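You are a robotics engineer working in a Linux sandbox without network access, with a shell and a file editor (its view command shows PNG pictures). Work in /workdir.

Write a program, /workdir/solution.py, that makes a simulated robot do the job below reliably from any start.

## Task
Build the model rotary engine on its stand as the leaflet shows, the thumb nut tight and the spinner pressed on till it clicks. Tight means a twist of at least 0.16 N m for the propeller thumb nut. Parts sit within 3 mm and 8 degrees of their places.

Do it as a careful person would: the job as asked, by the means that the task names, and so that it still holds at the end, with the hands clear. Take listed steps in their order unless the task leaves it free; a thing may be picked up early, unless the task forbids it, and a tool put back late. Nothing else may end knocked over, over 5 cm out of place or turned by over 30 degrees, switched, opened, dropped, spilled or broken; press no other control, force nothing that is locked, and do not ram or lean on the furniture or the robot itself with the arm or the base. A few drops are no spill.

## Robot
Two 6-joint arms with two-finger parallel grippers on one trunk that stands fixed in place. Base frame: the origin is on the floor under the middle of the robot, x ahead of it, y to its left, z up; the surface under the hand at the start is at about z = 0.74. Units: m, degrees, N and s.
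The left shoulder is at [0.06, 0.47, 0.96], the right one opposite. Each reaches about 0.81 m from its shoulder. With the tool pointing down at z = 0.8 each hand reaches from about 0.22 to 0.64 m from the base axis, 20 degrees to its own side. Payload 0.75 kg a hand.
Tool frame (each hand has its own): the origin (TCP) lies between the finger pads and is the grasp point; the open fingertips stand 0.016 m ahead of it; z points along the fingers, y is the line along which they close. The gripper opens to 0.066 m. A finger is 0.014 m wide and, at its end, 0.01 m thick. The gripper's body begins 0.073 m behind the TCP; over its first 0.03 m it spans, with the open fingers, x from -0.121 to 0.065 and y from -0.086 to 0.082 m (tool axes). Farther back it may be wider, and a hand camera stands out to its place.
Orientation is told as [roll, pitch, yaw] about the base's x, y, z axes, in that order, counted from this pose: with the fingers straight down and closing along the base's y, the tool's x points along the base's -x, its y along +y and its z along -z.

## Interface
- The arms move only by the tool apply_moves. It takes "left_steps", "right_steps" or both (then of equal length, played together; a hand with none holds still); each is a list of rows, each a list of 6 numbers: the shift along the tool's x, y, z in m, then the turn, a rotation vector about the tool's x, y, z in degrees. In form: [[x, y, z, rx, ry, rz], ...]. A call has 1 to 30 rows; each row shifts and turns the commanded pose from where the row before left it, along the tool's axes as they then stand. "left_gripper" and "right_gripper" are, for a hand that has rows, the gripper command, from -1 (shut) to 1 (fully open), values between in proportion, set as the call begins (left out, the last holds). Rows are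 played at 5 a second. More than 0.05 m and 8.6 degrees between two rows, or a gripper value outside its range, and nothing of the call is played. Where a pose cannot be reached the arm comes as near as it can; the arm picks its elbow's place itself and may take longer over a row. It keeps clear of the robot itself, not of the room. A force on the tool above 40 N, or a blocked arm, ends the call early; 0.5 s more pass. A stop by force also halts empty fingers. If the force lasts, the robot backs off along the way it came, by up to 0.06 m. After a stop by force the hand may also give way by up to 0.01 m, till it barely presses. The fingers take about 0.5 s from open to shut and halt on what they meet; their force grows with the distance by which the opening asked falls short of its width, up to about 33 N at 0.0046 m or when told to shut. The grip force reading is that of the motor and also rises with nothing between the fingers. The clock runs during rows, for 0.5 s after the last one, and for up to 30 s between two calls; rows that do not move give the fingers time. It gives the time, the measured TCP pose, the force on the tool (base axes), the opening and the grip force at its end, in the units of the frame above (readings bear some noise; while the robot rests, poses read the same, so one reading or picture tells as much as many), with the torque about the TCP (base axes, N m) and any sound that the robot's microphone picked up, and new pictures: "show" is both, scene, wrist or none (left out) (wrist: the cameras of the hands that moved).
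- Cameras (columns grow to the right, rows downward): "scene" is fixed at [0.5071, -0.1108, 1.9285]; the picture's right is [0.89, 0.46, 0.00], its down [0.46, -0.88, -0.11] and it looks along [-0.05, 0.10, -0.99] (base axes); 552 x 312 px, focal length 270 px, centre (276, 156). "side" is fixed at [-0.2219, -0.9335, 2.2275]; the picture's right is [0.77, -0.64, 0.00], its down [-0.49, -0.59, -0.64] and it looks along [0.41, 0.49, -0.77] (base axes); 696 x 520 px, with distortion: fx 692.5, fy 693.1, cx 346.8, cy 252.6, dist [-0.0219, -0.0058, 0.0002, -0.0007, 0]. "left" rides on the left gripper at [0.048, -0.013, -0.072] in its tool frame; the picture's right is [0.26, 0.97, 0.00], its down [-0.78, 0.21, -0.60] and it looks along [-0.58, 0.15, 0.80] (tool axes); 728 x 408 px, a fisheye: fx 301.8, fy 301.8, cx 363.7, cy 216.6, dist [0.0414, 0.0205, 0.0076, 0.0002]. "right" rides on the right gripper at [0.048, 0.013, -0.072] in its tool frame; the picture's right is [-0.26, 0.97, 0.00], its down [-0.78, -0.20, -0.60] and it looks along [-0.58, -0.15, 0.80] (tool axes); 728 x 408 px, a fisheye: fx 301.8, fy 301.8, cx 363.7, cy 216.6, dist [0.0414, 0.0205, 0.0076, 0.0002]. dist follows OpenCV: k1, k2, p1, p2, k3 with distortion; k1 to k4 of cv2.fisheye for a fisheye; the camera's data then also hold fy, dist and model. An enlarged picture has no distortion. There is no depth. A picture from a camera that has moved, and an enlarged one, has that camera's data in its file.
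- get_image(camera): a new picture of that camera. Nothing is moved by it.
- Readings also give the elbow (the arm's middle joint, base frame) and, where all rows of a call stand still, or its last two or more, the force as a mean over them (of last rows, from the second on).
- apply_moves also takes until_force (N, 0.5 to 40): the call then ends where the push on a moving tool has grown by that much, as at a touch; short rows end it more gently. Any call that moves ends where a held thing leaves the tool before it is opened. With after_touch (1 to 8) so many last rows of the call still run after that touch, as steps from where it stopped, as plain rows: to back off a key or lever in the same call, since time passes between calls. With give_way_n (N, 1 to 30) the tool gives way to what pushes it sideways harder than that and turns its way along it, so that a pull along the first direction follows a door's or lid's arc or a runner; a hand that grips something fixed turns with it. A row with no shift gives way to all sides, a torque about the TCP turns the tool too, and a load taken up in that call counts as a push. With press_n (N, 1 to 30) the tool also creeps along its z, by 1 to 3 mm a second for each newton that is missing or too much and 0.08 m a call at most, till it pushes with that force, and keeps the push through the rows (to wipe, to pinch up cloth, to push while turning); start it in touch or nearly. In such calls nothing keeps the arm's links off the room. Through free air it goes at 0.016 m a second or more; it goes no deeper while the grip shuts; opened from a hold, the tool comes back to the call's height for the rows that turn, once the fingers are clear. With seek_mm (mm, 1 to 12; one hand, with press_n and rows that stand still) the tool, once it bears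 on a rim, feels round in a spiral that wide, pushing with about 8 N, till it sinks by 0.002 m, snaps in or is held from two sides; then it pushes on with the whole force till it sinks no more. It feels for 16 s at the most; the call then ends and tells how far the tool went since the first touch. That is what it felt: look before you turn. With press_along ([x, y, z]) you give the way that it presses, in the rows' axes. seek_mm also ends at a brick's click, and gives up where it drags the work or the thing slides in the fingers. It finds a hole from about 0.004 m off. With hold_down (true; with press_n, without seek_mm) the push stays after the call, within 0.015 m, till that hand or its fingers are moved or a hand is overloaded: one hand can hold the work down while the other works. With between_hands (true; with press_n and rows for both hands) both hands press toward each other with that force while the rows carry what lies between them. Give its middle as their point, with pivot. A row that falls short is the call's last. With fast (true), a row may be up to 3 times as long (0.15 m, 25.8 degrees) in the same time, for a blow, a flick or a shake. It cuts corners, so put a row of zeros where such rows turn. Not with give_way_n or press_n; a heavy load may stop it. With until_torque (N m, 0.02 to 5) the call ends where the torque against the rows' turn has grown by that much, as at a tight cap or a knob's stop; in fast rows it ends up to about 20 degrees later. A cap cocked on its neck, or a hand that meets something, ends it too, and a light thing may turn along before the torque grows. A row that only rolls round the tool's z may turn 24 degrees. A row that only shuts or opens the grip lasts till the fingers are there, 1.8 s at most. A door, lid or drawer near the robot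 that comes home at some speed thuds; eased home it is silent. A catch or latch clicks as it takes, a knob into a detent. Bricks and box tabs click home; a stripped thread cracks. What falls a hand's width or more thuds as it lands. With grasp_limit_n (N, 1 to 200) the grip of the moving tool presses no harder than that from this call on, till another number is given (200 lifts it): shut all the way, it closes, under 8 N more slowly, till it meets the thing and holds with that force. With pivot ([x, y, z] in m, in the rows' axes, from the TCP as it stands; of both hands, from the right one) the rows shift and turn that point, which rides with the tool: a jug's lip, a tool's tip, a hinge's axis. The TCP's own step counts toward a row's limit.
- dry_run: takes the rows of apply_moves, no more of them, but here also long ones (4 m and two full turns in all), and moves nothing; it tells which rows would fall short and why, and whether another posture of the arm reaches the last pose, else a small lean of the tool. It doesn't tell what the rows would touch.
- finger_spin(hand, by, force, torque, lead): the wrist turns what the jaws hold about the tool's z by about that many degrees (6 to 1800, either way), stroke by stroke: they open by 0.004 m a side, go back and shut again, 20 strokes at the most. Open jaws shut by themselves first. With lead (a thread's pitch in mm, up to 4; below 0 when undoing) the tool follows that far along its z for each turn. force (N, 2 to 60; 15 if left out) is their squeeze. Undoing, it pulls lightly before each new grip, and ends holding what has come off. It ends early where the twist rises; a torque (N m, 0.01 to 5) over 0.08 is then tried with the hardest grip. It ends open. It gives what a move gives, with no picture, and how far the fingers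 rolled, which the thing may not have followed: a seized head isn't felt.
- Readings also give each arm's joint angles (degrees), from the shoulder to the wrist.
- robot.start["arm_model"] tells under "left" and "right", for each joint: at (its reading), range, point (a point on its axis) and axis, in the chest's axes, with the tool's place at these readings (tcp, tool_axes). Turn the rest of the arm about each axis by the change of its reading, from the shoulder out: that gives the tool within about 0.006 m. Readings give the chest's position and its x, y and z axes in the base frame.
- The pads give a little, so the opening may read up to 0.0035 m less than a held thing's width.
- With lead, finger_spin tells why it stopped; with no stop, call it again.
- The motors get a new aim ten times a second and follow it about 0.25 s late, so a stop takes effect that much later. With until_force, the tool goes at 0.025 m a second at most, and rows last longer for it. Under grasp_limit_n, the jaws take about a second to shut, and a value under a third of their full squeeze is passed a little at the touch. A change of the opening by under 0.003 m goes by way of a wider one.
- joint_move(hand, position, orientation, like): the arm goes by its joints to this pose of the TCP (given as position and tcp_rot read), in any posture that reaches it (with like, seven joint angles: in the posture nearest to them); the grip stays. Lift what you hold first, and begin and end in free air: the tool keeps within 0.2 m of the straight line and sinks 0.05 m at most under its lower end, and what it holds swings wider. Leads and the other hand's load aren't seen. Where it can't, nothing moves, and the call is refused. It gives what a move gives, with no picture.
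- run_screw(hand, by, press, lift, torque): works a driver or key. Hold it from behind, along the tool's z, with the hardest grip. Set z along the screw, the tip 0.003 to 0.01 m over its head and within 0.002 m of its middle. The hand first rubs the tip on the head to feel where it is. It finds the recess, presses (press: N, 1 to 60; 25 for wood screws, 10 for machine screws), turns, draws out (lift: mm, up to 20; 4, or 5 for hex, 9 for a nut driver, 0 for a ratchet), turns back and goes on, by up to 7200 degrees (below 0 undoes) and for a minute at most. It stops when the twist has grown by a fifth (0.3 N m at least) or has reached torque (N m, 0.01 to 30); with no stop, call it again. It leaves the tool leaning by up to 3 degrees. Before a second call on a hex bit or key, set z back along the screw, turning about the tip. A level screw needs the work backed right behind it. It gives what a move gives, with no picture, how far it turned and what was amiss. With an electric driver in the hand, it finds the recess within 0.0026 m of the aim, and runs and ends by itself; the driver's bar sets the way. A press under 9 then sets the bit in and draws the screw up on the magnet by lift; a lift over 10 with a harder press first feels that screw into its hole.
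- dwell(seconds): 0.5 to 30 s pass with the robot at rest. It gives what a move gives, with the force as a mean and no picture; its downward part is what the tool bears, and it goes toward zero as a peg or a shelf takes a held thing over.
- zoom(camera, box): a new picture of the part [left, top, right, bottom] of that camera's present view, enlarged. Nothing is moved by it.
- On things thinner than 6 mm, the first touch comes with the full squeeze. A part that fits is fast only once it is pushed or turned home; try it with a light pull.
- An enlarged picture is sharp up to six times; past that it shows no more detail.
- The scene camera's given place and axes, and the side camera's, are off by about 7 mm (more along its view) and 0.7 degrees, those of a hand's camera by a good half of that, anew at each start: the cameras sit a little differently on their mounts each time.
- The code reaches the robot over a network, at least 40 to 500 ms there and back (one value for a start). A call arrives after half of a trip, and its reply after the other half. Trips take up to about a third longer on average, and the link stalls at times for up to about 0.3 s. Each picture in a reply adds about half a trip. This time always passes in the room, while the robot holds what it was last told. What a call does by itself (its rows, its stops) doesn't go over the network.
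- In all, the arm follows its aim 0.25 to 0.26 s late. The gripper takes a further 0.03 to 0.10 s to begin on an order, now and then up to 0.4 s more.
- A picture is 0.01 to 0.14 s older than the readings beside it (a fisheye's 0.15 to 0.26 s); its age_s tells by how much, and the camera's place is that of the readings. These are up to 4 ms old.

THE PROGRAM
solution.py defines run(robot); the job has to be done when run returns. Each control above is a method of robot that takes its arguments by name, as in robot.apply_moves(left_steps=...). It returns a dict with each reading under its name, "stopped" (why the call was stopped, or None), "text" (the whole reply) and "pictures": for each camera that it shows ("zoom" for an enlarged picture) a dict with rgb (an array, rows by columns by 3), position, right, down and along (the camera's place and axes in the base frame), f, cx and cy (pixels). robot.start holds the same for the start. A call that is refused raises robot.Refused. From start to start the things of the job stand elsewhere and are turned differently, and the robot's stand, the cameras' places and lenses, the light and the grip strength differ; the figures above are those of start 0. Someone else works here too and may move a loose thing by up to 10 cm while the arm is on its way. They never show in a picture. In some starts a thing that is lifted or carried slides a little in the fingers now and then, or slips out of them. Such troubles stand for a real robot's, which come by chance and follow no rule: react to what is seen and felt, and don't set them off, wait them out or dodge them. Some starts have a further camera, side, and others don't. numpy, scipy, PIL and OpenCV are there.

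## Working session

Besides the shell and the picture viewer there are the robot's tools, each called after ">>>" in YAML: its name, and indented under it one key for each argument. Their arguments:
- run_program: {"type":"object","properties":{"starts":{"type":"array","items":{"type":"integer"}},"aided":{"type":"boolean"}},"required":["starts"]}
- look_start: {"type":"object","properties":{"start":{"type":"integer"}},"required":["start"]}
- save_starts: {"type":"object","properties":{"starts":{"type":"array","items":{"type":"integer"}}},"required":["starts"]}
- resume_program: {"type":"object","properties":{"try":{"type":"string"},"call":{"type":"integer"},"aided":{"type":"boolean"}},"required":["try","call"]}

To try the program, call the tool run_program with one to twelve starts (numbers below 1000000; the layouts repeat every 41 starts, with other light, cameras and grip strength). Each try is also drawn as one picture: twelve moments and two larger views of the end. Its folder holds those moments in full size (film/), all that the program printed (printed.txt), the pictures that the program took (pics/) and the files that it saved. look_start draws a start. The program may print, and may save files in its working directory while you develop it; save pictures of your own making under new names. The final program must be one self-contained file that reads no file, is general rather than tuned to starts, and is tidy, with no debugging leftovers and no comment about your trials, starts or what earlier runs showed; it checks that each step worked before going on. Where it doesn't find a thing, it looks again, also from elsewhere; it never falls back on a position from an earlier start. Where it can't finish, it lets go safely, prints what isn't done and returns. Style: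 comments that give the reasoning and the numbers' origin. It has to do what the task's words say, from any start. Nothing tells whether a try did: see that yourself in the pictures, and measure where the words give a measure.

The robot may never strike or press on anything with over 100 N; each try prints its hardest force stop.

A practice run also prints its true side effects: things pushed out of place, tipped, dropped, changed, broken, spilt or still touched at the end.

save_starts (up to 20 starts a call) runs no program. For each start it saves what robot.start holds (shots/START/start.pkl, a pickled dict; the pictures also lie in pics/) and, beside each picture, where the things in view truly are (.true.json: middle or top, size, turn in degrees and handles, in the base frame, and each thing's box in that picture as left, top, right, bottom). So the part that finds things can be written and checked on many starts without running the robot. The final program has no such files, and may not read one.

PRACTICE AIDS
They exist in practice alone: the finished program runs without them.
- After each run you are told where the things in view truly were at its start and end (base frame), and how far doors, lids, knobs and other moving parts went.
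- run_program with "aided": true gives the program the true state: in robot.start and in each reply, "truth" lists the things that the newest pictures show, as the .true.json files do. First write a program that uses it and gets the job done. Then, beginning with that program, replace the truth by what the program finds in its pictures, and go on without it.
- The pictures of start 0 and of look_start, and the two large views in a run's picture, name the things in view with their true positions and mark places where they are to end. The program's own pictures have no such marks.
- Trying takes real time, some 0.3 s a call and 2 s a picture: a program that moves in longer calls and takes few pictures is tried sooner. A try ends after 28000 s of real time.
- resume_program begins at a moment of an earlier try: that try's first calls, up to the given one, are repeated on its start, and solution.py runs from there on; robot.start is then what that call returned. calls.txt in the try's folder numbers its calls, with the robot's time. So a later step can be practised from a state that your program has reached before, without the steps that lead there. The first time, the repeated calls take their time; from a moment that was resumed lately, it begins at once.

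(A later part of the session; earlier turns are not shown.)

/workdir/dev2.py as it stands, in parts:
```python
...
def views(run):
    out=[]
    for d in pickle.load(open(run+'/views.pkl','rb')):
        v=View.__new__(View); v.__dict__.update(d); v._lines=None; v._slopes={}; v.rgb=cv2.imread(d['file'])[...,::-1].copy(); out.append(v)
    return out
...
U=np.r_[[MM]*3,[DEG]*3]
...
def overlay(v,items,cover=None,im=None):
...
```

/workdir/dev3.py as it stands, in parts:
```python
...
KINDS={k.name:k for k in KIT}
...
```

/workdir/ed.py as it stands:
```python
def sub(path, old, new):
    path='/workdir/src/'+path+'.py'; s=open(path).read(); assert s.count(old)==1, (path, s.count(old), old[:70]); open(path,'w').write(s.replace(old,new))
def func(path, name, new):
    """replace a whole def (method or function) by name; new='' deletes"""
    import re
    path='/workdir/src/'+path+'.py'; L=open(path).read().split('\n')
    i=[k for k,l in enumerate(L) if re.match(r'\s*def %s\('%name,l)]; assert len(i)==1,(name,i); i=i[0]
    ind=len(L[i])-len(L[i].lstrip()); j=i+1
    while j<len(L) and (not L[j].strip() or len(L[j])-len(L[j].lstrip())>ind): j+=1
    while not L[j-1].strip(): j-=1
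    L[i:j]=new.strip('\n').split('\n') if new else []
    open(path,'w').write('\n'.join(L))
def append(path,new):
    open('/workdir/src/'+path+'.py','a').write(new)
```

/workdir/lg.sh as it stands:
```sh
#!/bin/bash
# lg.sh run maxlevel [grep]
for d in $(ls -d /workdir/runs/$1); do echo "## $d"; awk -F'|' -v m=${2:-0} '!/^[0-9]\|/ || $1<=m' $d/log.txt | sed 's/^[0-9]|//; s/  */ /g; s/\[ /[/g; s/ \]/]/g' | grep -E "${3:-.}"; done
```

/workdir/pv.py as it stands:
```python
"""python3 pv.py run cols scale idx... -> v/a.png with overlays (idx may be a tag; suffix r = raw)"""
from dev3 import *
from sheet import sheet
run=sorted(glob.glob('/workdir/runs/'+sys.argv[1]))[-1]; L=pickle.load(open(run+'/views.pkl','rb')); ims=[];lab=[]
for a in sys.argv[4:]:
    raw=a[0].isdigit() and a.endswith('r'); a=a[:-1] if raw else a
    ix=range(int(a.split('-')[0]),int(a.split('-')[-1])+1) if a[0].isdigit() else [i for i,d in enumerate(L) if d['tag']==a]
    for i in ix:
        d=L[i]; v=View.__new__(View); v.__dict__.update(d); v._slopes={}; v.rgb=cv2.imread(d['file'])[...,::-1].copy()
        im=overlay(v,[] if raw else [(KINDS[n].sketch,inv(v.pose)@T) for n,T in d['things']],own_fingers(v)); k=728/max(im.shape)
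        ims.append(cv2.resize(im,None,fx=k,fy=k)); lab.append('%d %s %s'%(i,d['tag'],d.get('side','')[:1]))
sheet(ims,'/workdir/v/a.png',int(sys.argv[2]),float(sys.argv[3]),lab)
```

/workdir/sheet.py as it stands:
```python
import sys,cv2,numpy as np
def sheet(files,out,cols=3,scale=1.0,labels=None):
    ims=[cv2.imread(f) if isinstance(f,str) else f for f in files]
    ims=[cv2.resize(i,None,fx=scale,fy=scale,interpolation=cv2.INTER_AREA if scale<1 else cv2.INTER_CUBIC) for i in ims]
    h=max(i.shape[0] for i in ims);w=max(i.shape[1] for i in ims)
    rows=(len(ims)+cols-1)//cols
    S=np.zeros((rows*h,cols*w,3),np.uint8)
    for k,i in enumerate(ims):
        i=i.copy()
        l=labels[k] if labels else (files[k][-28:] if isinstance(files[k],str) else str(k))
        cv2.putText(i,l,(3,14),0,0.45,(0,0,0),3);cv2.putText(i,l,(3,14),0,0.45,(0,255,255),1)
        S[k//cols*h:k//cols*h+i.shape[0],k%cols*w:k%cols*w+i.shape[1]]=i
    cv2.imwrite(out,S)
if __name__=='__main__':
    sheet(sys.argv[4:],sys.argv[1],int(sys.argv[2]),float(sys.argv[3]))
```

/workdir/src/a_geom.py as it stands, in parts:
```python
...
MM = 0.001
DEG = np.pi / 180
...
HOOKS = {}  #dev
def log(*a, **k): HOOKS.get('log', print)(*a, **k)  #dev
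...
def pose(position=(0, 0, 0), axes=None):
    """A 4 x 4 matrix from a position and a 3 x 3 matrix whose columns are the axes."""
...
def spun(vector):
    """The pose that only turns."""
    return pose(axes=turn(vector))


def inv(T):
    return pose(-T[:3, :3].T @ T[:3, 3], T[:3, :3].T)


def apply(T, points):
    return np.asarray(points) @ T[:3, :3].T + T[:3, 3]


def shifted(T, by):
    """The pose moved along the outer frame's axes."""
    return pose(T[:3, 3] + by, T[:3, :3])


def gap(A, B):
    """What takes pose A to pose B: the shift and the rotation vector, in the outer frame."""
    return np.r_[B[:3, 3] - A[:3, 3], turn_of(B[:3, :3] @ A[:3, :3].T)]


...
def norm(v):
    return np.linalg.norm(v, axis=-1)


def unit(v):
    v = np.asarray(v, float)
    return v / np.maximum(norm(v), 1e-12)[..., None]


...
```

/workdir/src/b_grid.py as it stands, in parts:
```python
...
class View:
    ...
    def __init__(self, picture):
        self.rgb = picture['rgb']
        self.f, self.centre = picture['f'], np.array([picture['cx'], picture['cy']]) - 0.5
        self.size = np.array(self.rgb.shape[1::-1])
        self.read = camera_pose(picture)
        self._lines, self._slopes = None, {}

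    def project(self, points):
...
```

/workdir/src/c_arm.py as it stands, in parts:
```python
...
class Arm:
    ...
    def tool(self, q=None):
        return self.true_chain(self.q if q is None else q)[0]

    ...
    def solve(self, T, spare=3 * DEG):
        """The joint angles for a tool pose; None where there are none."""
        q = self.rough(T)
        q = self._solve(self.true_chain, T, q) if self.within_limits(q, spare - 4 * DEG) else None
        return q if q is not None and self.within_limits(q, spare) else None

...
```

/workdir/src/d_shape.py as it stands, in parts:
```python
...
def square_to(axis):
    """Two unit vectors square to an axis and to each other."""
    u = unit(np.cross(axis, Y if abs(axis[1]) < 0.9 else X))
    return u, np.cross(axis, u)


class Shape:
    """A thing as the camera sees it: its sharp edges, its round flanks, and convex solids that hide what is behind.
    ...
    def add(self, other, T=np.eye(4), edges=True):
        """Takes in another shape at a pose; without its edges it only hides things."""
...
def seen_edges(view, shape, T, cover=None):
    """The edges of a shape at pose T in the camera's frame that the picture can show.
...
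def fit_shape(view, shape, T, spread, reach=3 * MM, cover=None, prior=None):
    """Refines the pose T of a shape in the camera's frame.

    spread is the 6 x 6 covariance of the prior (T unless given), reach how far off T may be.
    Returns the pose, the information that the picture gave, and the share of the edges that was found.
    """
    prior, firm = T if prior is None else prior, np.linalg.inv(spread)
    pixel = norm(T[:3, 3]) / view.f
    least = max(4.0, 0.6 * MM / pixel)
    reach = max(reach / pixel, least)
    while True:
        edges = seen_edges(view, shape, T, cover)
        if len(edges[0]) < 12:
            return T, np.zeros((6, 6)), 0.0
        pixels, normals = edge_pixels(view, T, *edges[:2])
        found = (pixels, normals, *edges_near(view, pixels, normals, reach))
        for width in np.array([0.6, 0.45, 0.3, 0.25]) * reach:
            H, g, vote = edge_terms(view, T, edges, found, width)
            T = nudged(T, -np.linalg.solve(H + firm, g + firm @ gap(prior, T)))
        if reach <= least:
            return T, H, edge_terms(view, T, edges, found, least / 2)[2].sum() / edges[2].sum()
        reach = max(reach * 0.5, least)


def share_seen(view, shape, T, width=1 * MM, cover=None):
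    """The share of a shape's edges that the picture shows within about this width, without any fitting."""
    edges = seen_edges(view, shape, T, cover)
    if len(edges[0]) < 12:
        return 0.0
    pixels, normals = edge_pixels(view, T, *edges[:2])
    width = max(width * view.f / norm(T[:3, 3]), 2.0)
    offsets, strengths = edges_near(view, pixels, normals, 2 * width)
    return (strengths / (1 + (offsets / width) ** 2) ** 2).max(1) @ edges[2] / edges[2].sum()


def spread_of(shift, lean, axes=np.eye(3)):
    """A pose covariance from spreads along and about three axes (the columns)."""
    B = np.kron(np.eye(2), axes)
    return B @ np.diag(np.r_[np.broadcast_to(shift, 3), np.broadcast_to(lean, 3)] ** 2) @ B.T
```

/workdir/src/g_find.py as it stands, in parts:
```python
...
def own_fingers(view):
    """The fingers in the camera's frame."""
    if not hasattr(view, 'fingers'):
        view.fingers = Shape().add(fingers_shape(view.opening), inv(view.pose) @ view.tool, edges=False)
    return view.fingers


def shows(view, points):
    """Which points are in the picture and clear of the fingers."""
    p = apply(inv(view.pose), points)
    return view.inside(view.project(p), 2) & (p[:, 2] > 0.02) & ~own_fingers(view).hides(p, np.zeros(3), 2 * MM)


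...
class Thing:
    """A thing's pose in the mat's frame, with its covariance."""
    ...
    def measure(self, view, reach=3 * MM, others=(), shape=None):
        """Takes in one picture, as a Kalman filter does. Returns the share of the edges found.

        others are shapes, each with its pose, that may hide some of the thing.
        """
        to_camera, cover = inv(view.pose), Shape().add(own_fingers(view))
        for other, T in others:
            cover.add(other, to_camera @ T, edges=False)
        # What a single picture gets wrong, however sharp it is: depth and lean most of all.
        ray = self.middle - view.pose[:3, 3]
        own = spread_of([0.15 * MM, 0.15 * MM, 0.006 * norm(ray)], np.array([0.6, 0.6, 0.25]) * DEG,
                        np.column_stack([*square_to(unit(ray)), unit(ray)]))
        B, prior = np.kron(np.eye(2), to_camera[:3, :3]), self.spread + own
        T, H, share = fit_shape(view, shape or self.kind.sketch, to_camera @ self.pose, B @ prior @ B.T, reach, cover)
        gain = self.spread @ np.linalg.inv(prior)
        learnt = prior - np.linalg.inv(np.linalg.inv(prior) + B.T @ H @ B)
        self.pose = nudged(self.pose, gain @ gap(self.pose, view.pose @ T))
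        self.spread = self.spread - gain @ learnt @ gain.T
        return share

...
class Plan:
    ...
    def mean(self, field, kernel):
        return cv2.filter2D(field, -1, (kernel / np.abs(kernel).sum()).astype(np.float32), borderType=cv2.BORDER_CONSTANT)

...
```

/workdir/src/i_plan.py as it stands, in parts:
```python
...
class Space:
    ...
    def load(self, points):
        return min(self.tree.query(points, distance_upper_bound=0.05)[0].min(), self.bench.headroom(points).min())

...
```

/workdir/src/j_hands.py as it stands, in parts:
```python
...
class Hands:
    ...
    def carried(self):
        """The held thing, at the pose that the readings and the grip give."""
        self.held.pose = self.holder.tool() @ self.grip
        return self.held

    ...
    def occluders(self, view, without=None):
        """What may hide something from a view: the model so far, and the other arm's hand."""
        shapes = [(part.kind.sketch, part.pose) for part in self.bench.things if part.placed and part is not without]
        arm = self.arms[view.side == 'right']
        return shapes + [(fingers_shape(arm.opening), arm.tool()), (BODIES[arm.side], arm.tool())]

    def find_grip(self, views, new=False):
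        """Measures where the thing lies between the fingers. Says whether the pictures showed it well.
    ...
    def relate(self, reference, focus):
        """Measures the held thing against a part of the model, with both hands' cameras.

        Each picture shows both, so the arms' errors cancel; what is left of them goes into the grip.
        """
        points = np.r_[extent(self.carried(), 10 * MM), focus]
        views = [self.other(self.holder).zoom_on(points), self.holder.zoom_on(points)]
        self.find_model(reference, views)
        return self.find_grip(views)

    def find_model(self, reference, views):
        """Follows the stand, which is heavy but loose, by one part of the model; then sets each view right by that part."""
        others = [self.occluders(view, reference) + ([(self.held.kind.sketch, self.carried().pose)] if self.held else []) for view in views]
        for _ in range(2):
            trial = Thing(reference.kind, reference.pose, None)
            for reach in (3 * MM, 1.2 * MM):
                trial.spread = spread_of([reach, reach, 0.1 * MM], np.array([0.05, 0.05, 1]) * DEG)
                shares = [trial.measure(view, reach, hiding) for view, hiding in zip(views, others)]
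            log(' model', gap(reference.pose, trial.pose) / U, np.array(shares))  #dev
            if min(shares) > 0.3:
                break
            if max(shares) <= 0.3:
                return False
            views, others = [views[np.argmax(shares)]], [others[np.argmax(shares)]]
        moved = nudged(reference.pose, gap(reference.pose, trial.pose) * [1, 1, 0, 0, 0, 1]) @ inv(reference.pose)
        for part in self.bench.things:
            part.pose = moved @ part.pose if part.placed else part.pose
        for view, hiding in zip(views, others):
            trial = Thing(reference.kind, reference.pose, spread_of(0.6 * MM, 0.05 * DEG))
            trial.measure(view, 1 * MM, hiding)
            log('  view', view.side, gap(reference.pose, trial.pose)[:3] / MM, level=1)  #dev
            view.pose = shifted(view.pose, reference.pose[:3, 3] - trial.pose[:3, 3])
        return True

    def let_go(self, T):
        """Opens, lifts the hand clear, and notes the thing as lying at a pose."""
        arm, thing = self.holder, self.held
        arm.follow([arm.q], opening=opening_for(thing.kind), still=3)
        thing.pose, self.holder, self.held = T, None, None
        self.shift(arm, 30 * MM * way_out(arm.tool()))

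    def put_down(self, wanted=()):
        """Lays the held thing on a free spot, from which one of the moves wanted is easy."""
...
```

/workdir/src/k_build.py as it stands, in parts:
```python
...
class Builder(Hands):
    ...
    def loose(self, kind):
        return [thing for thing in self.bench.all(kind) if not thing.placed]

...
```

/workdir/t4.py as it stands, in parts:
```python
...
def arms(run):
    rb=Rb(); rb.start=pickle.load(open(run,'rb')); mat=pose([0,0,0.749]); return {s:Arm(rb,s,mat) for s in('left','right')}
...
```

```bash
cd /workdir && ./lg.sh '025*start45' 1 | awk '/inspect crankcase/{f=1} f' | head -70 | cut -c1-170
```

```text
215|348 inspect crankcase [585.62 -54.85 0.01] z [0. 0. 1.] merit 0.84
215|348 choose crankcase right cost 3.8 checks 2 z [0.72 0.26 -0.64] tip [-14.42 -5.25 5.48] q [52. 61. 49. -1. 23. 10.] at [507. 125. 54.]
218|356 bearings right False [0. 0. 0. 0. 0. 0.] [20.29 -49.81 85.99 -10.26 31.51 6.62]
221|358 before [0.01 0.57 0.3 0.07 -0.09 0.08] share 0.91
229|366 at grasp [0.57 -0.87 -1.94 -0.6 0.66 0.41]
230|368 shut 62.2 33.4 [0.75 -0.74 -2.21 -0.5 0.88 0.42]
233|371 grip [0.42 0.3 0.22 0.54 -0.52 0.1] [0.74 0.73] opening 62.2 
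233|371 choose crankcase right cost 1.3 checks 1 z [0.7 0.26 -0.67] tip [-15.18 -5.43 3.09] q [52. 62. 47. 1. 26. 8.] at [507. 125. 54.]
235|384 watch [497.33 224.92 328.56] cost 2.4 hidden 0.00
239|390 bearings right True [-0.14 0.02 0.27 0.02 0.02 0.01] [0.16 0.29 -0.02 0.04 0.06 0.05]
245|395 model [0.42 -2.12 -0.02 0.01 -0. -1.39] [0.3 0.7]
245|395 model [0.4 0.79 0. -0. 0. 0.09] [0.09]
245|395 grip [-0.27 -0.27 -0.19 -0.5 0.44 0.11] [0.81 0.81] opening 62.2 
249|400 over [0.32 -0.46 4.25 -0.11 0.05 -0.18]
255|404 model [0.37 -1.8 0. 0.01 0.01 -2.08] [0.29 0.53]
255|404 model [0.6 -0.63 0. -0. -0. 0.] [0.16]
255|404 grip [0. -0.01 -0.65 -0.61 0.49 -0.14] [0.77 0.78] opening 62.2 
255|404 over [0.03 0.23 5.45 -0.47 0.41 -0.31]
260|410 entry left 7.3 [0.74 1.48 7.84 0.72 -0.82 -0.02]
271|419 model [0.12 -2.43 -0.01 0. 0. -1.54] [0.27 0.81]
271|419 model [0.44 -0.37 0. 0. 0. -0.] [0.31]
271|419 view right [-0.02 0.03 0.]
271|419 grip [-1.68 0.64 -1.39 0.04 -0.32 0.59] [0.42 0.53 0.53 0.31 0.34 0.2] opening 62.2 
274|425 over [0.3 0.06 4.94 -0.05 -0.1 -0.14]
280|429 model [-0.08 -1.64 -0.01 0.01 -0. -1.55] [0.3 0.81]
280|429 model [0.81 -0.71 0. 0. 0. 0.01] [0.71]
280|429 view right [0.09 0.02 0.02]
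280|429 grip [1.11 -1.13 1.48 -0.54 0.81 -0.54] [0.39 0.86] opening 62.2 
285|436 over [0.3 0.19 7.19 0.2 -0.03 -0.16]
289|438 model [-0.61 -0.98 -0.01 0.01 -0. -1.49] [0.28 0.68]
289|438 model [-0.5 -0.88 -0. 0. -0. -0.] [0.68]
289|438 view right [-0.15 -0.13 -0.]
289|438 grip [0.31 0.23 0.15 -0.11 0.06 0.08] [0.91 0.91] opening 62.2 
291|442 over [-0.2 -0.02 4.63 -0.21 0.25 -0.07]
296|447 entry left 7.5 [0.79 3.1 8.18 1.14 -0.81 0.28]
307|456 model [-0.12 -0.25 0.01 0. 0. -1.71] [0.28 0.48]
307|456 model [0.07 0.31 0.01 -0. 0. -0.] [0.68]
307|456 view right [0.14 -0.03 0.09]
307|456 grip [-0.84 -0.64 -0.15 -1.32 1.14 0.19] [0.54 0.49 0.33 0.49 0.28 0.5] opening 62.2 
312|464 over [-0.1 -0.16 7.24 0.17 -0.03 -0.25]
318|468 model [-0.46 -0.4 -0.01 0.01 0. -1.61] [0.29 0.76]
318|468 model [-0.65 -0.88 0. 0. 0. -0.] [0.78]
318|468 view right [0.03 0.09 0.]
318|468 grip [0.51 0.28 -0.04 -0.17 0.12 -0.08] [0.87 0.87] opening 62.2 
318|468 over [0.48 -0.05 4.7 -0.13 0.21 -0.35]
321|472 entry left 7.7 [1.47 2.29 8.27 1.09 -0.75 -0.15]
330|479 model [0.25 0.75 0. 0.01 0. -1.59] [0.29 0.8]
330|479 model [1.13 1.94 -0. -0. 0. -0.] [0.46]
330|479 view right [0.34 -0.16 -0.]
330|479 grip [-0.49 -0.09 -3.07 -1.29 1.04 -0.01] [0.51 0.56 0.31 0.56 0.56 0.33] opening 62.2 
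336|489 over [0.13 0.58 5.94 0.24 -0.25 0.26]
341|492 model [-0.8 -1.43 -0.01 0. 0. -1.59] [0.28 0.25]
341|492 grip [-0.06 0.58 2.6 -0.22 0.16 -0.02] [0.56 0.77] opening 62.2 
347|500 over [-0.21 -0.04 6.34 0.24 0.07 -0.21]
352|504 model [-0.78 -1.34 -0.03 0. 0. -1.49] [0.29 0.44]
352|504 model [1.98 0.83 0. -0. 0. -0.] [0.45]
352|504 view right [-0.23 0.08 0.02]
352|504 grip [0.02 -0.55 0.01 -0.21 0.23 -0.05] [0.78 0.78] opening 62.2 
354|507 over [0.19 -0.03 4.52 -0.12 0.43 -0.29]
358|511 entry left 7.6 [2.4 0.82 8.14 1.07 -0.66 -0.25]
359|512 TROUBLE the crankcase does not go onto the stand
359|512 Traceback (most recent call last):
 File "/workdir/dev3.py", line 41, in run
 try: f(robot)
 ~^^^^^^^
 File "solution.py", line 51, in run
 tryit(job,job.fit_disc,k); save(job,k.name.split()[0])
 ~~~~~^^^^^^^^^^^^^^^^^^^^
 File "solution.py", line 5, in tryit
 try: return f(*a)
```

```bash
cd /workdir && ./lg.sh '025*start45' 2 'pic' | sed -n '/^2[34][0-9]|/p' | head; python3 - <<'EOF'
import pickle
L=pickle.load(open('/workdir/runs/025_start45/views.pkl','rb'))
print([(i,d['tag'],d['call']) for i,d in enumerate(L) if 238<d['call']<258])
EOF
```

```text
233|371 pic 47 grip
239|390 pic 48 bearings
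245|395 pic 49 grip
245|395 pic 50 grip
[(48, 'bearings', 239), (49, 'grip', 245), (50, 'grip', 245), (51, 'grip', 255), (52, 'grip', 255)]
```

```bash
cd /workdir && python3 pv.py '025*start45' 2 0.9 49 50 49r 50r
```

```text
(no output)
```

View /workdir/v/a.png

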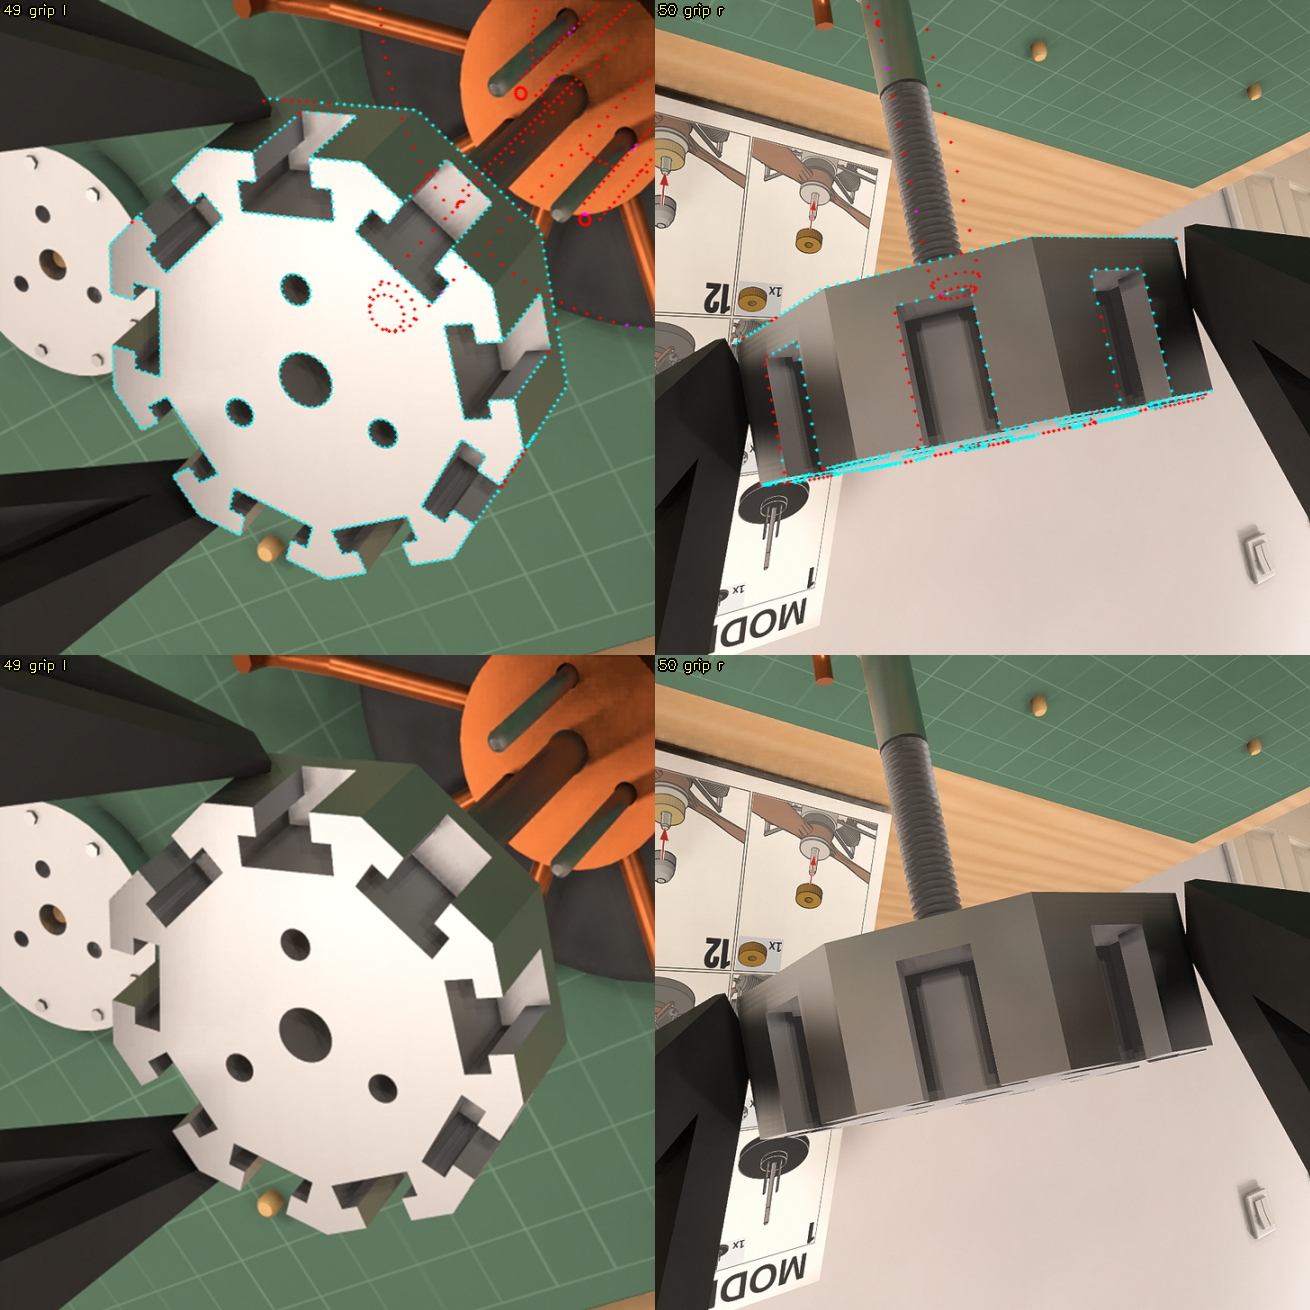

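```bash
cd /workdir && ./lg.sh '025*start86' 1 'inspect|choose|entry|left |placed|TROUBLE|!!|put down|watch|shut' | awk '/inspect crankcase cover/{f=1} f' | cut -c1-150; ./lg.sh '025*start48' 1 | awk '/inspect crankcase cover/{f=1} f' | head -22| cut -c1-170
```

```text
252|368 inspect crankcase cover [485.19 -59.87 -0.1] z [0. 0. 1.] merit 0.65
252|368 choose crankcase cover left cost 0.4 checks 2 z [0.21 -0.37 -0.91] tip [-8.36 14.47 3.7] q [40. 30. 94. -7. 29. 17.] at [505. 120. 74.]
256|379 bearings left True [0.08 0.06 0.05 0.01 0. -0.] [0.11 0.17 0.17 0.01 0.03 -0.03]
263|386 shut 60.5 33.0 [0.19 -0.33 -0.1 0.25 0.34 -0.26]
264|387 !! [] stopped in row 5 (left hand): the held thing left the tool; the commanded pose is now the measured one
264|387 TROUBLE the crankcase cover slipped out of the fingers
279|412 inspect crankcase cover [497.79 -66.53 4.04] z [0.13 -0.03 0.99] merit 0.83
279|412 choose crankcase cover left cost 1.2 checks 2 z [-0.1 -0.56 -0.82] tip [2.82 16.01 4.48] q [28. 31. 96. 45. 30. -74.] at [505. 120. 74.]
283|425 bearings left True [0.14 0.07 -0.15 0.01 -0.01 0.01] [0.23 0.72 0.17 0.05 0. 0.08]
291|433 shut 0.2 25.3 [-1.79 0.35 -1.67 -0.02 0.22 -0.36]
291|433 TROUBLE the crankcase cover slipped out of the fingers
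306|456 inspect crankcase cover [509.66 -93.42 0.01] z [0. 0. 1.] merit 0.75
306|456 choose crankcase cover left cost 1.1 checks 2 z [-0.49 -0.41 -0.77] tip [12.24 10.27 4.84] q [22. 46. 70. 45. 66. -105.] at [505. 120. 74.]
310|470 bearings left True [0.14 0.06 -0.07 0.01 -0.02 0.01] [0.12 0.24 0.07 0.07 -0.08 0.06]
317|477 shut 0.1 25.8 [-1.12 -0.16 0.12 -0.68 -0.17 -0.15]
317|477 TROUBLE the crankcase cover slipped out of the fingers
331|493 inspect push rod ring [583.59 -295.11 -0.01] z [-0. -0. 1.] merit 0.84
331|493 TROUBLE no hand can take the push rod ring as it lies
345|524 inspect push rod ring [583.41 -294.89 -0.02] z [-0. -0. 1.] merit 0.84
345|524 TROUBLE no hand can take the push rod ring as it lies
359|555 inspect push rod ring [583.48 -295.09 -0.01] z [-0. -0. 1.] merit 0.89
359|555 TROUBLE no hand can take the push rod ring as it lies
374|589 inspect propeller boss [333.13 -175.89 -0.19] z [-0. -0. 1.] merit 0.86
374|589 choose propeller boss left cost 0.9 checks 2 z [0.2 -0.54 -0.82] tip [1.18 -3.23 4.48] q [32. 29. 94. 34. 26. -51.] at [505. 120. 98.]
378|603 bearings left True [0.06 0.03 0.03 0.01 -0. -0.] [0.13 0.12 0.29 0.05 0.01 -0.03]
387|611 shut 36.4 32.9 [-0.7 1.17 -0.58 -0.06 -0.16 -0.02]
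390|614 choose propeller boss left cost 0.1 checks 1 z [0.19 -0.54 -0.82] tip [0.47 -1.37 3.64] q [32. 29. 95. 34. 26. -52.] at [505. 120. 98.]
391|621 watch [482.75 -31.41 284.83] cost 3.5 hidden 0.18
395|629 bearings left True [0.04 -0.02 0.13 0.01 0. -0.] [0.43 -0.1 0.23 0.06 0.03 -0.03]
418|649 entry left 6.7 [3.63 -0.95 7.13 -2.98 -3.43 0.98]
441|668 entry left -1.1 [-0.27 -0.04 -0.94 -0.97 -0.57 -0.05]
446|673 left -0.4
451|678 placed [-0.17 0.53 0.4 1.48 1.11 0.03] 0.13225885746102575
461|689 inspect propeller [393.58 -95.82 -0.33] z [0.01 0. 1.] merit 0.64
461|689 choose propeller left cost 0.3 checks 2 z [-0.37 -0.21 -0.91] tip [-2.2 -1.27 3.7] q [37. 29. 88. 3. 36. -4.] at [506. 125. 108.]
465|703 bearings left True [0.02 -0.01 -0.01 0. -0.01 -0.] [0.02 -0.15 -0.22 -0. -0.1 -0.01]
476|714 shut 32.8 33.1 [-0.33 0.71 -1.57 -0.29 -0.49 0.04]
482|719 choose propeller left cost 0.0 checks 1 z [-0.39 -0.2 -0.9] tip [0.72 0.69 3.21] q [38. 28. 90. -2. 33. 9.] at [506. 125. 108.]
483|725 watch [483.56 -26.46 285.39] cost 3.8 hidden 0.21
487|732 bearings left True [0.05 -0.01 0.1 -0. -0.01 -0.] [0.42 -0.2 -0.01 -0.05 0.02 -0.05]
493|736 view left [0.07 0.03 0.]
503|746 entry left 8.4 [2.7 -2.18 8.55 -0.86 -1.42 -0.16]
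542|786 entry left 6.6 [2.54 -2.08 6.82 -2.76 -3.25 -0.19]
570|813 entry left 7.5 [2.63 -2.32 7.71 -1.88 -2.73 -0.36]
583|823 view left [0.09 0.36 -0.]
598|838 view left [0.01 0.06 -0.]
606|846 entry left 7.9 [2.28 -1.51 8.14 -1.66 -2.65 0.03]
607|848 TROUBLE the propeller does not go onto the stand
261|382 inspect crankcase cover [444.29 -143.67 -0.14] z [-0. -0. 1.] merit 0.86
261|382 choose crankcase cover right cost 0.5 checks 2 z [-0.09 -0.49 -0.87] tip [2.87 16.25 4.1] q [49. 48. 62. -3. 40. -5.] at [505. 20. 74.]
264|390 bearings right True [-0.08 0.03 0.11 0.04 -0.01 0.02] [-0.05 -0.12 0.03 0.06 0.01 0.01]
267|392 before [-0.01 0.33 -0.08 -0.01 -0.01 -0.01] share 0.88
272|397 at grasp [0.01 0.21 0.22 -0.54 0.27 -0.06]
273|399 shut 0.4 25.7 [-2.7 1.44 -1.65 -0.59 0.15 0.1]
273|399 TROUBLE the crankcase cover slipped out of the fingers
281|411 bearings right True [-0.01 0. 0.05 -0. 0. -0.] [-0.14 -0.15 0.2 -0. 0.02 -0.05]
288|418 bearings right True [0.01 0.01 0.01 0.01 -0. 0.] [0.09 0.02 0.09 0.03 -0. 0.01]
290|419 inspect crankcase cover [449.55 -166.84 -0.23] z [-0. 0. 1.] merit 0.78
290|419 choose crankcase cover right cost 0.5 checks 2 z [0.47 0.17 -0.87] tip [-15.51 -5.64 4.1] q [49. 48. 62. -3. 40. -5.] at [505. 20. 74.]
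293|427 bearings right True [-0.07 -0.07 -0.07 -0. 0.02 -0.] [-0.21 -0.09 -0.27 0.02 0.02 -0.01]
295|428 before [-0.07 0.1 0.16 -0. 0.01 -0.02] share 0.85
302|436 at grasp [-0.3 -0.27 -0.25 0.23 -0.58 0.07]
303|437 shut 0.1 24.8 [-0.46 0.04 -1.41 0.33 -0.42 -0.05]
303|437 TROUBLE the crankcase cover slipped out of the fingers
304|439 !! [] stopped in row 1 (right hand): the force on the tool passed its limit at 49 N (the readings are from after the stop); the commanded pose is now the measured
306|441 Traceback (most recent call last):
 File "solution.py", line 5, in tryit
 try: return f(*a)
 ~^^^^
 File "/workdir/src/k_build.py", line 76, in fit_disc
```

```bash
cd /workdir && python3 - <<'EOF'
import json,glob,numpy as np
rows=[]
for s in range(0,40):
    f=glob.glob('/workdir/shots/%d/**/*scene*.true.json'%s,recursive=True)
    d=json.load(open(f[0]))['things']
    for t in d:
        if s in(0,1,2) and ('cover' in t['name'] or t['name']=='crankcase' or 'boss' in t['name']) or s==0 and 'cylinder' not in t['name']: print(s,{k:v for k,v in t.items() if k!='box'})
EOF
python3 pv.py '025*start48' 3 0.55 before
```

```text
0 {'name': 'mounting ring', 'centre': [0.612, 0.283, 0.755], 'size': [0.052, 0.052, 0.012], 'yaw': -115.0, 'tilt': 0, 'foot_top_z': [0.749, 0.761]}
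0 {'name': 'intake pipe ring', 'centre': [0.572, 0.431, 0.757], 'size': [0.148, 0.151, 0.016], 'yaw': 117.0, 'tilt': 0, 'foot_top_z': [0.749, 0.765]}
0 {'name': 'crankcase', 'centre': [0.469, -0.242, 0.759], 'size': [0.068, 0.069, 0.02], 'yaw': -31.0, 'tilt': 0, 'foot_top_z': [0.749, 0.769]}
0 {'name': 'crankcase cover', 'centre': [0.466, -0.094, 0.754], 'size': [0.066, 0.067, 0.01], 'yaw': 168.0, 'tilt': 0, 'foot_top_z': [0.749, 0.759]}
0 {'name': 'push rod ring', 'centre': [0.65, -0.318, 0.756], 'size': [0.154, 0.156, 0.014], 'yaw': 156.0, 'tilt': 7, 'foot_top_z': [0.737, 0.775]}
0 {'name': 'propeller boss', 'centre': [0.411, -0.42, 0.75], 'size': [0.038, 0.038, 0.01], 'yaw': -43.0, 'tilt': 16, 'foot_top_z': [0.738, 0.762]}
0 {'name': 'wooden propeller', 'centre': [0.342, 0.025, 0.765], 'size': [0.26, 0.034, 0.014], 'yaw': -90.0, 'tilt': 0, 'foot_top_z': [0.758, 0.772]}
1 {'name': 'crankcase', 'centre': [0.545, -0.197, 0.759], 'size': [0.068, 0.069, 0.02], 'yaw': 2.0, 'tilt': 0, 'foot_top_z': [0.749, 0.769]}
1 {'name': 'crankcase cover', 'centre': [0.446, -0.133, 0.754], 'size': [0.066, 0.067, 0.01], 'yaw': -32.0, 'tilt': 0, 'foot_top_z': [0.749, 0.759]}
1 {'name': 'propeller boss', 'centre': [0.482, -0.309, 0.754], 'size': [0.038, 0.038, 0.01], 'yaw': 44.0, 'tilt': 0, 'foot_top_z': [0.749, 0.759]}
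2 {'name': 'crankcase', 'centre': [0.585, -0.149, 0.759], 'size': [0.068, 0.069, 0.02], 'yaw': -90.0, 'tilt': 0, 'foot_top_z': [0.749, 0.769]}
2 {'name': 'crankcase cover', 'centre': [0.416, -0.096, 0.754], 'size': [0.066, 0.067, 0.01], 'yaw': -103.0, 'tilt': 0, 'foot_top_z': [0.749, 0.759]}
2 {'name': 'propeller boss', 'centre': [0.488, -0.188, 0.754], 'size': [0.038, 0.038, 0.01], 'yaw': -141.0, 'tilt': 0, 'foot_top_z': [0.749, 0.759]}
```

View /workdir/v/a.png

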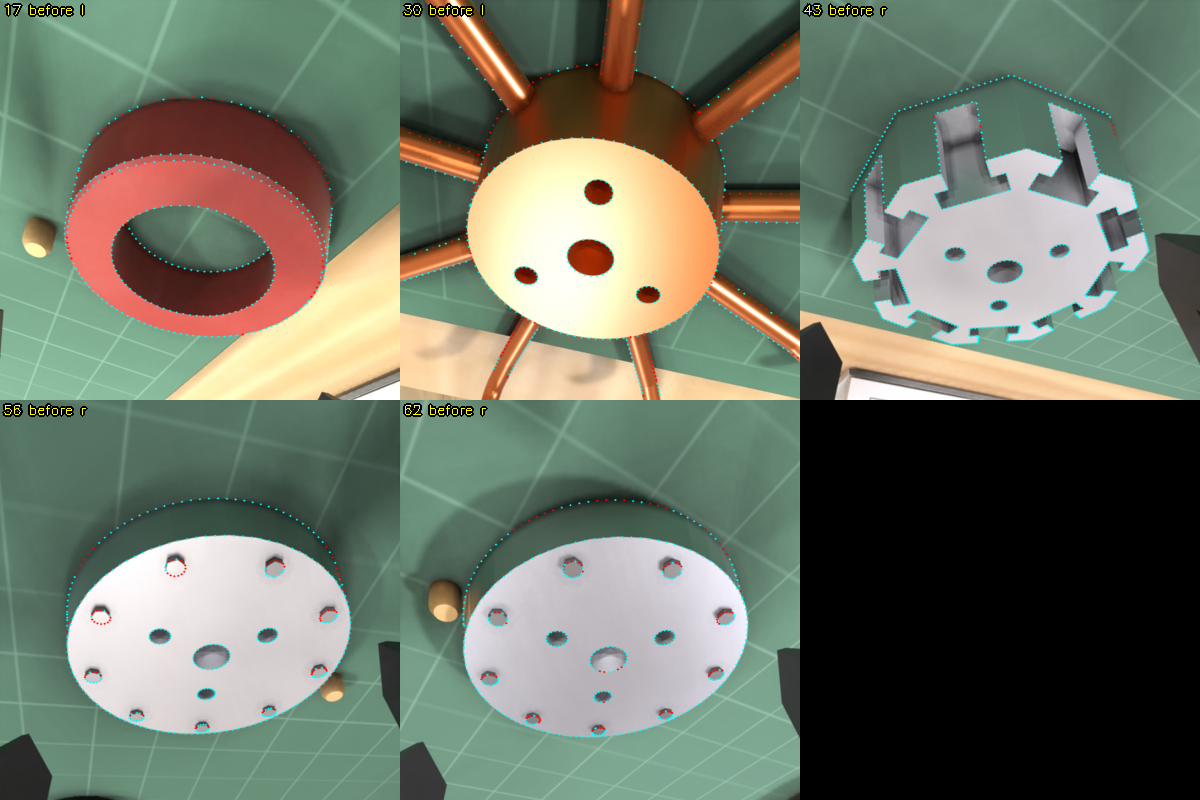

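```bash
cd /workdir
python3 - <<'EOF'
from ed import *
sub('b_grid','''        self._lines, self._slopes = None, {}
''','''        self.doubt = np.zeros((6, 6))       # how unsure its place is, where that matters
        self._lines, self._slopes = None, {}
''')
sub('g_find','''        to_camera, cover = inv(view.pose), Shape().add(own_fingers(view))
        for other, T in others:
            cover.add(other, to_camera @ T, edges=False)
''','''        to_camera, cover = inv(view.pose), cover_of(view, others)
''')
sub('g_find','prior = np.kron(np.eye(2), to_camera[:3, :3]), self.spread + own','prior = np.kron(np.eye(2), to_camera[:3, :3]), self.spread + own + view.doubt')
sub('g_find','''        """Takes in one picture, as a Kalman filter does. Returns the share of the edges found.

        others are shapes, each with its pose, that may hide some of the thing.
        """
''','''        """Takes in one picture, as a Kalman filter does. Returns the share of the edges found."""
''')
sub('g_find','''def shows(view, points):''','''def cover_of(view, others):
    """All that may hide a thing, in the camera's frame: the fingers, and other shapes, each given with its pose."""
    cover = Shape().add(own_fingers(view))
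    for shape, T in others:
        cover.add(shape, inv(view.pose) @ T, edges=False)
    return cover


def shows(view, points):''')
sub('d_shape','''def share_seen(view, shape, T, width=1 * MM, cover=None):
    """The share of a shape's edges that the picture shows within about this width, without any fitting."""
    edges = seen_edges(view, shape, T, cover)
''','''def share_seen(view, shape, T, width=1 * MM, cover=None, edges=None):
    """The share of a shape's edges that the picture shows within about this width, without any fitting."""
    edges = edges or seen_edges(view, shape, T, cover)
''')
func('j_hands','find_model','''
    def find_model(self, reference, views):
        """Sets each view right by a part of the model in it, and follows that part, for the stand is heavy but loose."""
        fits = []
        for view in views:
            hiding = self.occluders(view, reference) + ([(self.held.kind.sketch, self.carried().pose)] if self.held else [])
            to_camera, shape = inv(view.pose), reference.kind.sketch
            edges = seen_edges(view, shape, to_camera @ reference.pose, cover_of(view, hiding))
            u, v = square_to(unit(reference.middle - view.pose[:3, 3]))
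            seeds = [shifted(reference.pose, (a * u + b * v) * 1.5 * MM) for a in range(-4, 5) for b in range(-4, 5)]
            fit = Thing(reference.kind, max(seeds, key=lambda T: share_seen(view, shape, to_camera @ T, 1 * MM, edges=edges)
                                            - 15 * norm(T[:3, 3] - reference.pose[:3, 3])), None)
            for reach in (2 * MM, 1 * MM):
                fit.spread = spread_of(1.5 * MM, np.array([0.05, 0.05, 1.5]) * DEG)
                fit.share = fit.measure(view, reach, hiding)
            log('  model', view.side, gap(reference.pose, fit.pose) / U, 'share %.2f' % fit.share, 'of %d' % edges[2].sum(), np.sqrt(np.diag(fit.spread))[[0, 1, 2, 5]] / U[[0, 1, 2, 5]], level=1)  #dev
            fits.append(fit if fit.share > 0.35 else None)
        # An arm's error in a new posture is about 2 mm.
        weights = [(np.linalg.inv(fit.spread + spread_of(2 * MM, 0.2 * DEG)), fit) for fit in fits if fit]
        firm = np.linalg.inv(spread_of(1 * MM, 1.5 * DEG)) + sum(W for W, _ in weights)
        step = np.linalg.solve(firm, sum((W @ gap(reference.pose, fit.pose) for W, fit in weights), np.zeros(6)))
        for part in self.bench.things:
            if part.placed:
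                part.pose = shifted(part.pose, step[:3] * [1, 1, 0])
        reference.pose = reference.pose @ spun(Z * step[5])
        for view, fit in zip(views, fits):
            view.doubt = spread_of(2 * MM, 0)
            if fit:
                view.pose = shifted(view.pose, reference.pose[:3, 3] - fit.pose[:3, 3])
                view.doubt[:3, :3] = fit.spread[:3, :3]
        return any(fits)
''')
EOF
cat > t16.py <<'EOF'
"""offline find_model on logged grip views: t16.py run ck idx..."""
from dev3 import *
run=glob.glob('/workdir/runs/'+sys.argv[1])[0]
a_geom.HOOKS['log']=lambda *a,**k: print(*a)
V=views(run); L=pickle.load(open(run+'/views.pkl','rb'))
for i in map(int,sys.argv[3:]):
    job,n=pickle.load(open(run+'/ck_%s.pkl'%sys.argv[2],'rb'))
    vs=V[i:i+2]
    for v in vs:
        a=job.arms[v.side=='left']; a.q=v.q; a.opening=v.opening; v.doubt=np.zeros((6,6))
    (hn,hT),(rn,rT)=L[i]['things'][:2]
    job.holder=job.arms[vs[1].side=='left']; job.held=job.bench.all(KINDS[hn])[0]; job.grip=inv(job.holder.tool())@hT
    ref=job.bench.all(KINDS[rn])[0]; ref.pose=rT.copy(); t0=time.time()
    job.find_model(ref,vs); job.find_grip(vs); print('rel',(job.carried().pose[:3,3]-ref.pose[:3,3])/MM,'%.1fs'%(time.time()-t0))
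EOF
sed -i "s/v._lines=None; v._slopes={}; v.rgb/v._lines=None; v._slopes={}; v.doubt=np.zeros((6,6)); v.rgb/" dev2.py
python3 t16.py '025*start45' intake 49 51; python3 - <<'EOF'
import pickle
for s in (47,86):
    L=pickle.load(open('/workdir/runs/025_start%d/views.pkl'%s,'rb'))
    print([(i,d['things'][0][0][:9]) for i,d in enumerate(L[:-1]) if d['tag']=='grip' and L[i+1]['call']==d['call']])
EOF
```

```text
  model left [-2.73 -5.    0.26 -0.   -0.   -0.67] share 0.86 of 165 [0.21 0.54 1.18 0.3 ]
  model right [-0.06 -2.24  0.01  0.   -0.   -0.73] share 0.61 of 38 [0.81 0.79 1.01 1.27]
 grip [ 2.27  3.36 -1.05 -0.24  0.11 -0.11] [0.28 0.41 0.41 0.32 0.74 0.3 ] opening 62.2 
rel [  1.37   2.44 156.8 ] 3.8s
  model left [-2.46 -5.21  0.2  -0.   -0.   -0.85] share 0.86 of 162 [0.22 0.54 1.18 0.31]
  model right [ 2.36  0.16  0.07 -0.    0.01  0.  ] share 0.65 of 36 [0.84 0.91 1.5  1.5 ]
 grip [ 2.47  3.75 -0.94  0.04  0.18 -0.07] [0.33 0.38 0.38 0.27 0.75 0.4 ] opening 62.2 
rel [  2.64   4.89 157.51] 4.7s
[(20, 'mounting '), (22, 'mounting '), (33, 'intake pi'), (35, 'intake pi'), (58, 'crankcase'), (60, 'crankcase'), (62, 'crankcase'), (64, 'crankcase'), (66, 'crankcase'), (68, 'crankcase'), (70, 'crankcase'), (72, 'crankcase'), (74, 'crankcase'), (76, 'crankcase'), (78, 'crankcase'), (80, 'crankcase'), (82, 'crankcase')]
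[(20, 'mounting '), (22, 'mounting '), (32, 'intake pi'), (34, 'intake pi'), (45, 'crankcase'), (47, 'crankcase'), (88, 'propeller'), (90, 'propeller'), (92, 'propeller'), (94, 'propeller'), (105, 'propeller'), (107, 'propeller'), (109, 'propeller'), (111, 'propeller'), (113, 'propeller'), (115, 'propeller'), (117, 'propeller'), (119, 'propeller'), (121, 'propeller'), (123, 'propeller'), (125, 'propeller'), (127, 'propeller'), (129, 'propeller')]
```

```bash
cd /workdir && python3 - <<'EOF'
from ed import *
sub('j_hands','''            u, v = square_to(unit(reference.middle - view.pose[:3, 3]))
''','''            if len(edges[0]) < 12:
                fits.append(None)
                continue
            u, v = square_to(unit(apply(reference.pose, edges[0].mean(0)) - view.pose[:3, 3]))
''')
EOF
cat >> t16.py <<'EOF'
    IM=globals().setdefault('IM',[])
    for v in vs:
        im=overlay(v,[(ref.kind.sketch,inv(v.pose)@ref.pose)],cover_of(v,job.occluders(v,ref)+[(job.held.kind.sketch,job.held.pose)])); im=overlay(v,[(job.held.kind.sketch,inv(v.pose)@job.held.pose)],own_fingers(v),im); k=728/max(im.shape); IM.append(cv2.resize(im,None,fx=k,fy=k))
from sheet import sheet
sheet(IM,'/workdir/v/a.png',2 if len(IM)<5 else 4,0.8 if len(IM)<5 else 0.5,['']*len(IM))
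EOF
python3 t16.py '025*start45' intake 49 51; python3 t16.py '025*start47' intake 58 60 |cut -c1-150;  python3 t16.py '025*start86' boss 105 107 |cut -c1-150
```

```text
  model left [-2.73 -4.89  0.44 -0.   -0.   -0.75] share 0.79 of 165 [0.21 0.55 1.18 0.31]
  model right [ 1.37 -0.77  0.12  0.    0.    0.87] share 0.70 of 38 [0.81 0.87 1.5  1.01]
 grip [-0.62  0.33 -0.51 -1.02  1.61 -0.75] [0.28 0.43 0.24 0.43 0.26 0.28] opening 62.2 
rel [ -1.71  -0.84 157.35] 3.9s
  model left [-2.46 -5.17  0.27 -0.   -0.   -0.85] share 0.86 of 162 [0.22 0.54 1.18 0.31]
  model right [ 0.37 -1.39 -2.41  0.    0.   -0.  ] share 0.25 of 36 [1.15 1.11 0.9  1.5 ]
 grip [ 2.11  3.54 -1.16  0.35  0.32 -0.1 ] [0.36 0.35 0.35 0.7  0.23 0.33] opening 62.2 
rel [  2.69   4.8  157.29] 4.4s
  model left [-0.09 -2.14  1.85  0.    0.    0.18] share 0.49 of 86 [0.55 0.51 1.12 0.53]
  model right [ 0.97  0.78  1.91 -0.    0.    0.15] share 0.57 of 35 [0.38 1.07 0.87 1.4 ]
 grip [ 0.02  1.84 -1.94  0.26  0.12 -0.09] [0.34 0.39 0.32 0.3  0.69 0.28] opening 62.5 
rel [ -0.12  -0.12 154.52] 5.8s
  model left [-0.78 -1.99 -0.87 -0.   -0.    0.06] share 0.59 of 80 [0.54 0.47 1.13 0.51]
  model right [ 0.21  0.11 -0.6  -0.    0.   -0.  ] share 0.35 of 38 [0.49 1.39 0.89 1.5 ]
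 grip [ 0.81  1.47  0.72  0.17  0.19 -0.3 ] [0.7  0.76] opening 62.5 
rel [  0.67   2.3  161.32] 1.5s
  model right [-0.37 -1.55 -2.58 -0.   -0.    0.  ] share 0.73 of 56 [0.37 1.13 1.06 1.5 ]
  model left [-1.27 -5.99 -0.45  0.    0.   -0.  ] share 0.63 of 30 [0.98 0.59 1.05 1.5 ]
 grip [-0.14  0.42  2.24  2.32  0.74 -1.11] [0.17 0.2  0.17 0.17 0.19 0.2 ] opening 32.8 
rel [ -1.7    2.3  167.03] 3.6s
  model right [-0.02 -0.13  0.    0.   -0.    0.  ] share 0.86 of 26 [0.42 1.24 1.5  1.5 ]
 grip [ 0.19  0.15 -0.34 -0.06 -0.18  0.07] [0.66 0.66] opening 32.8 
rel [  0.28   0.48 156.64] 0.8s
```

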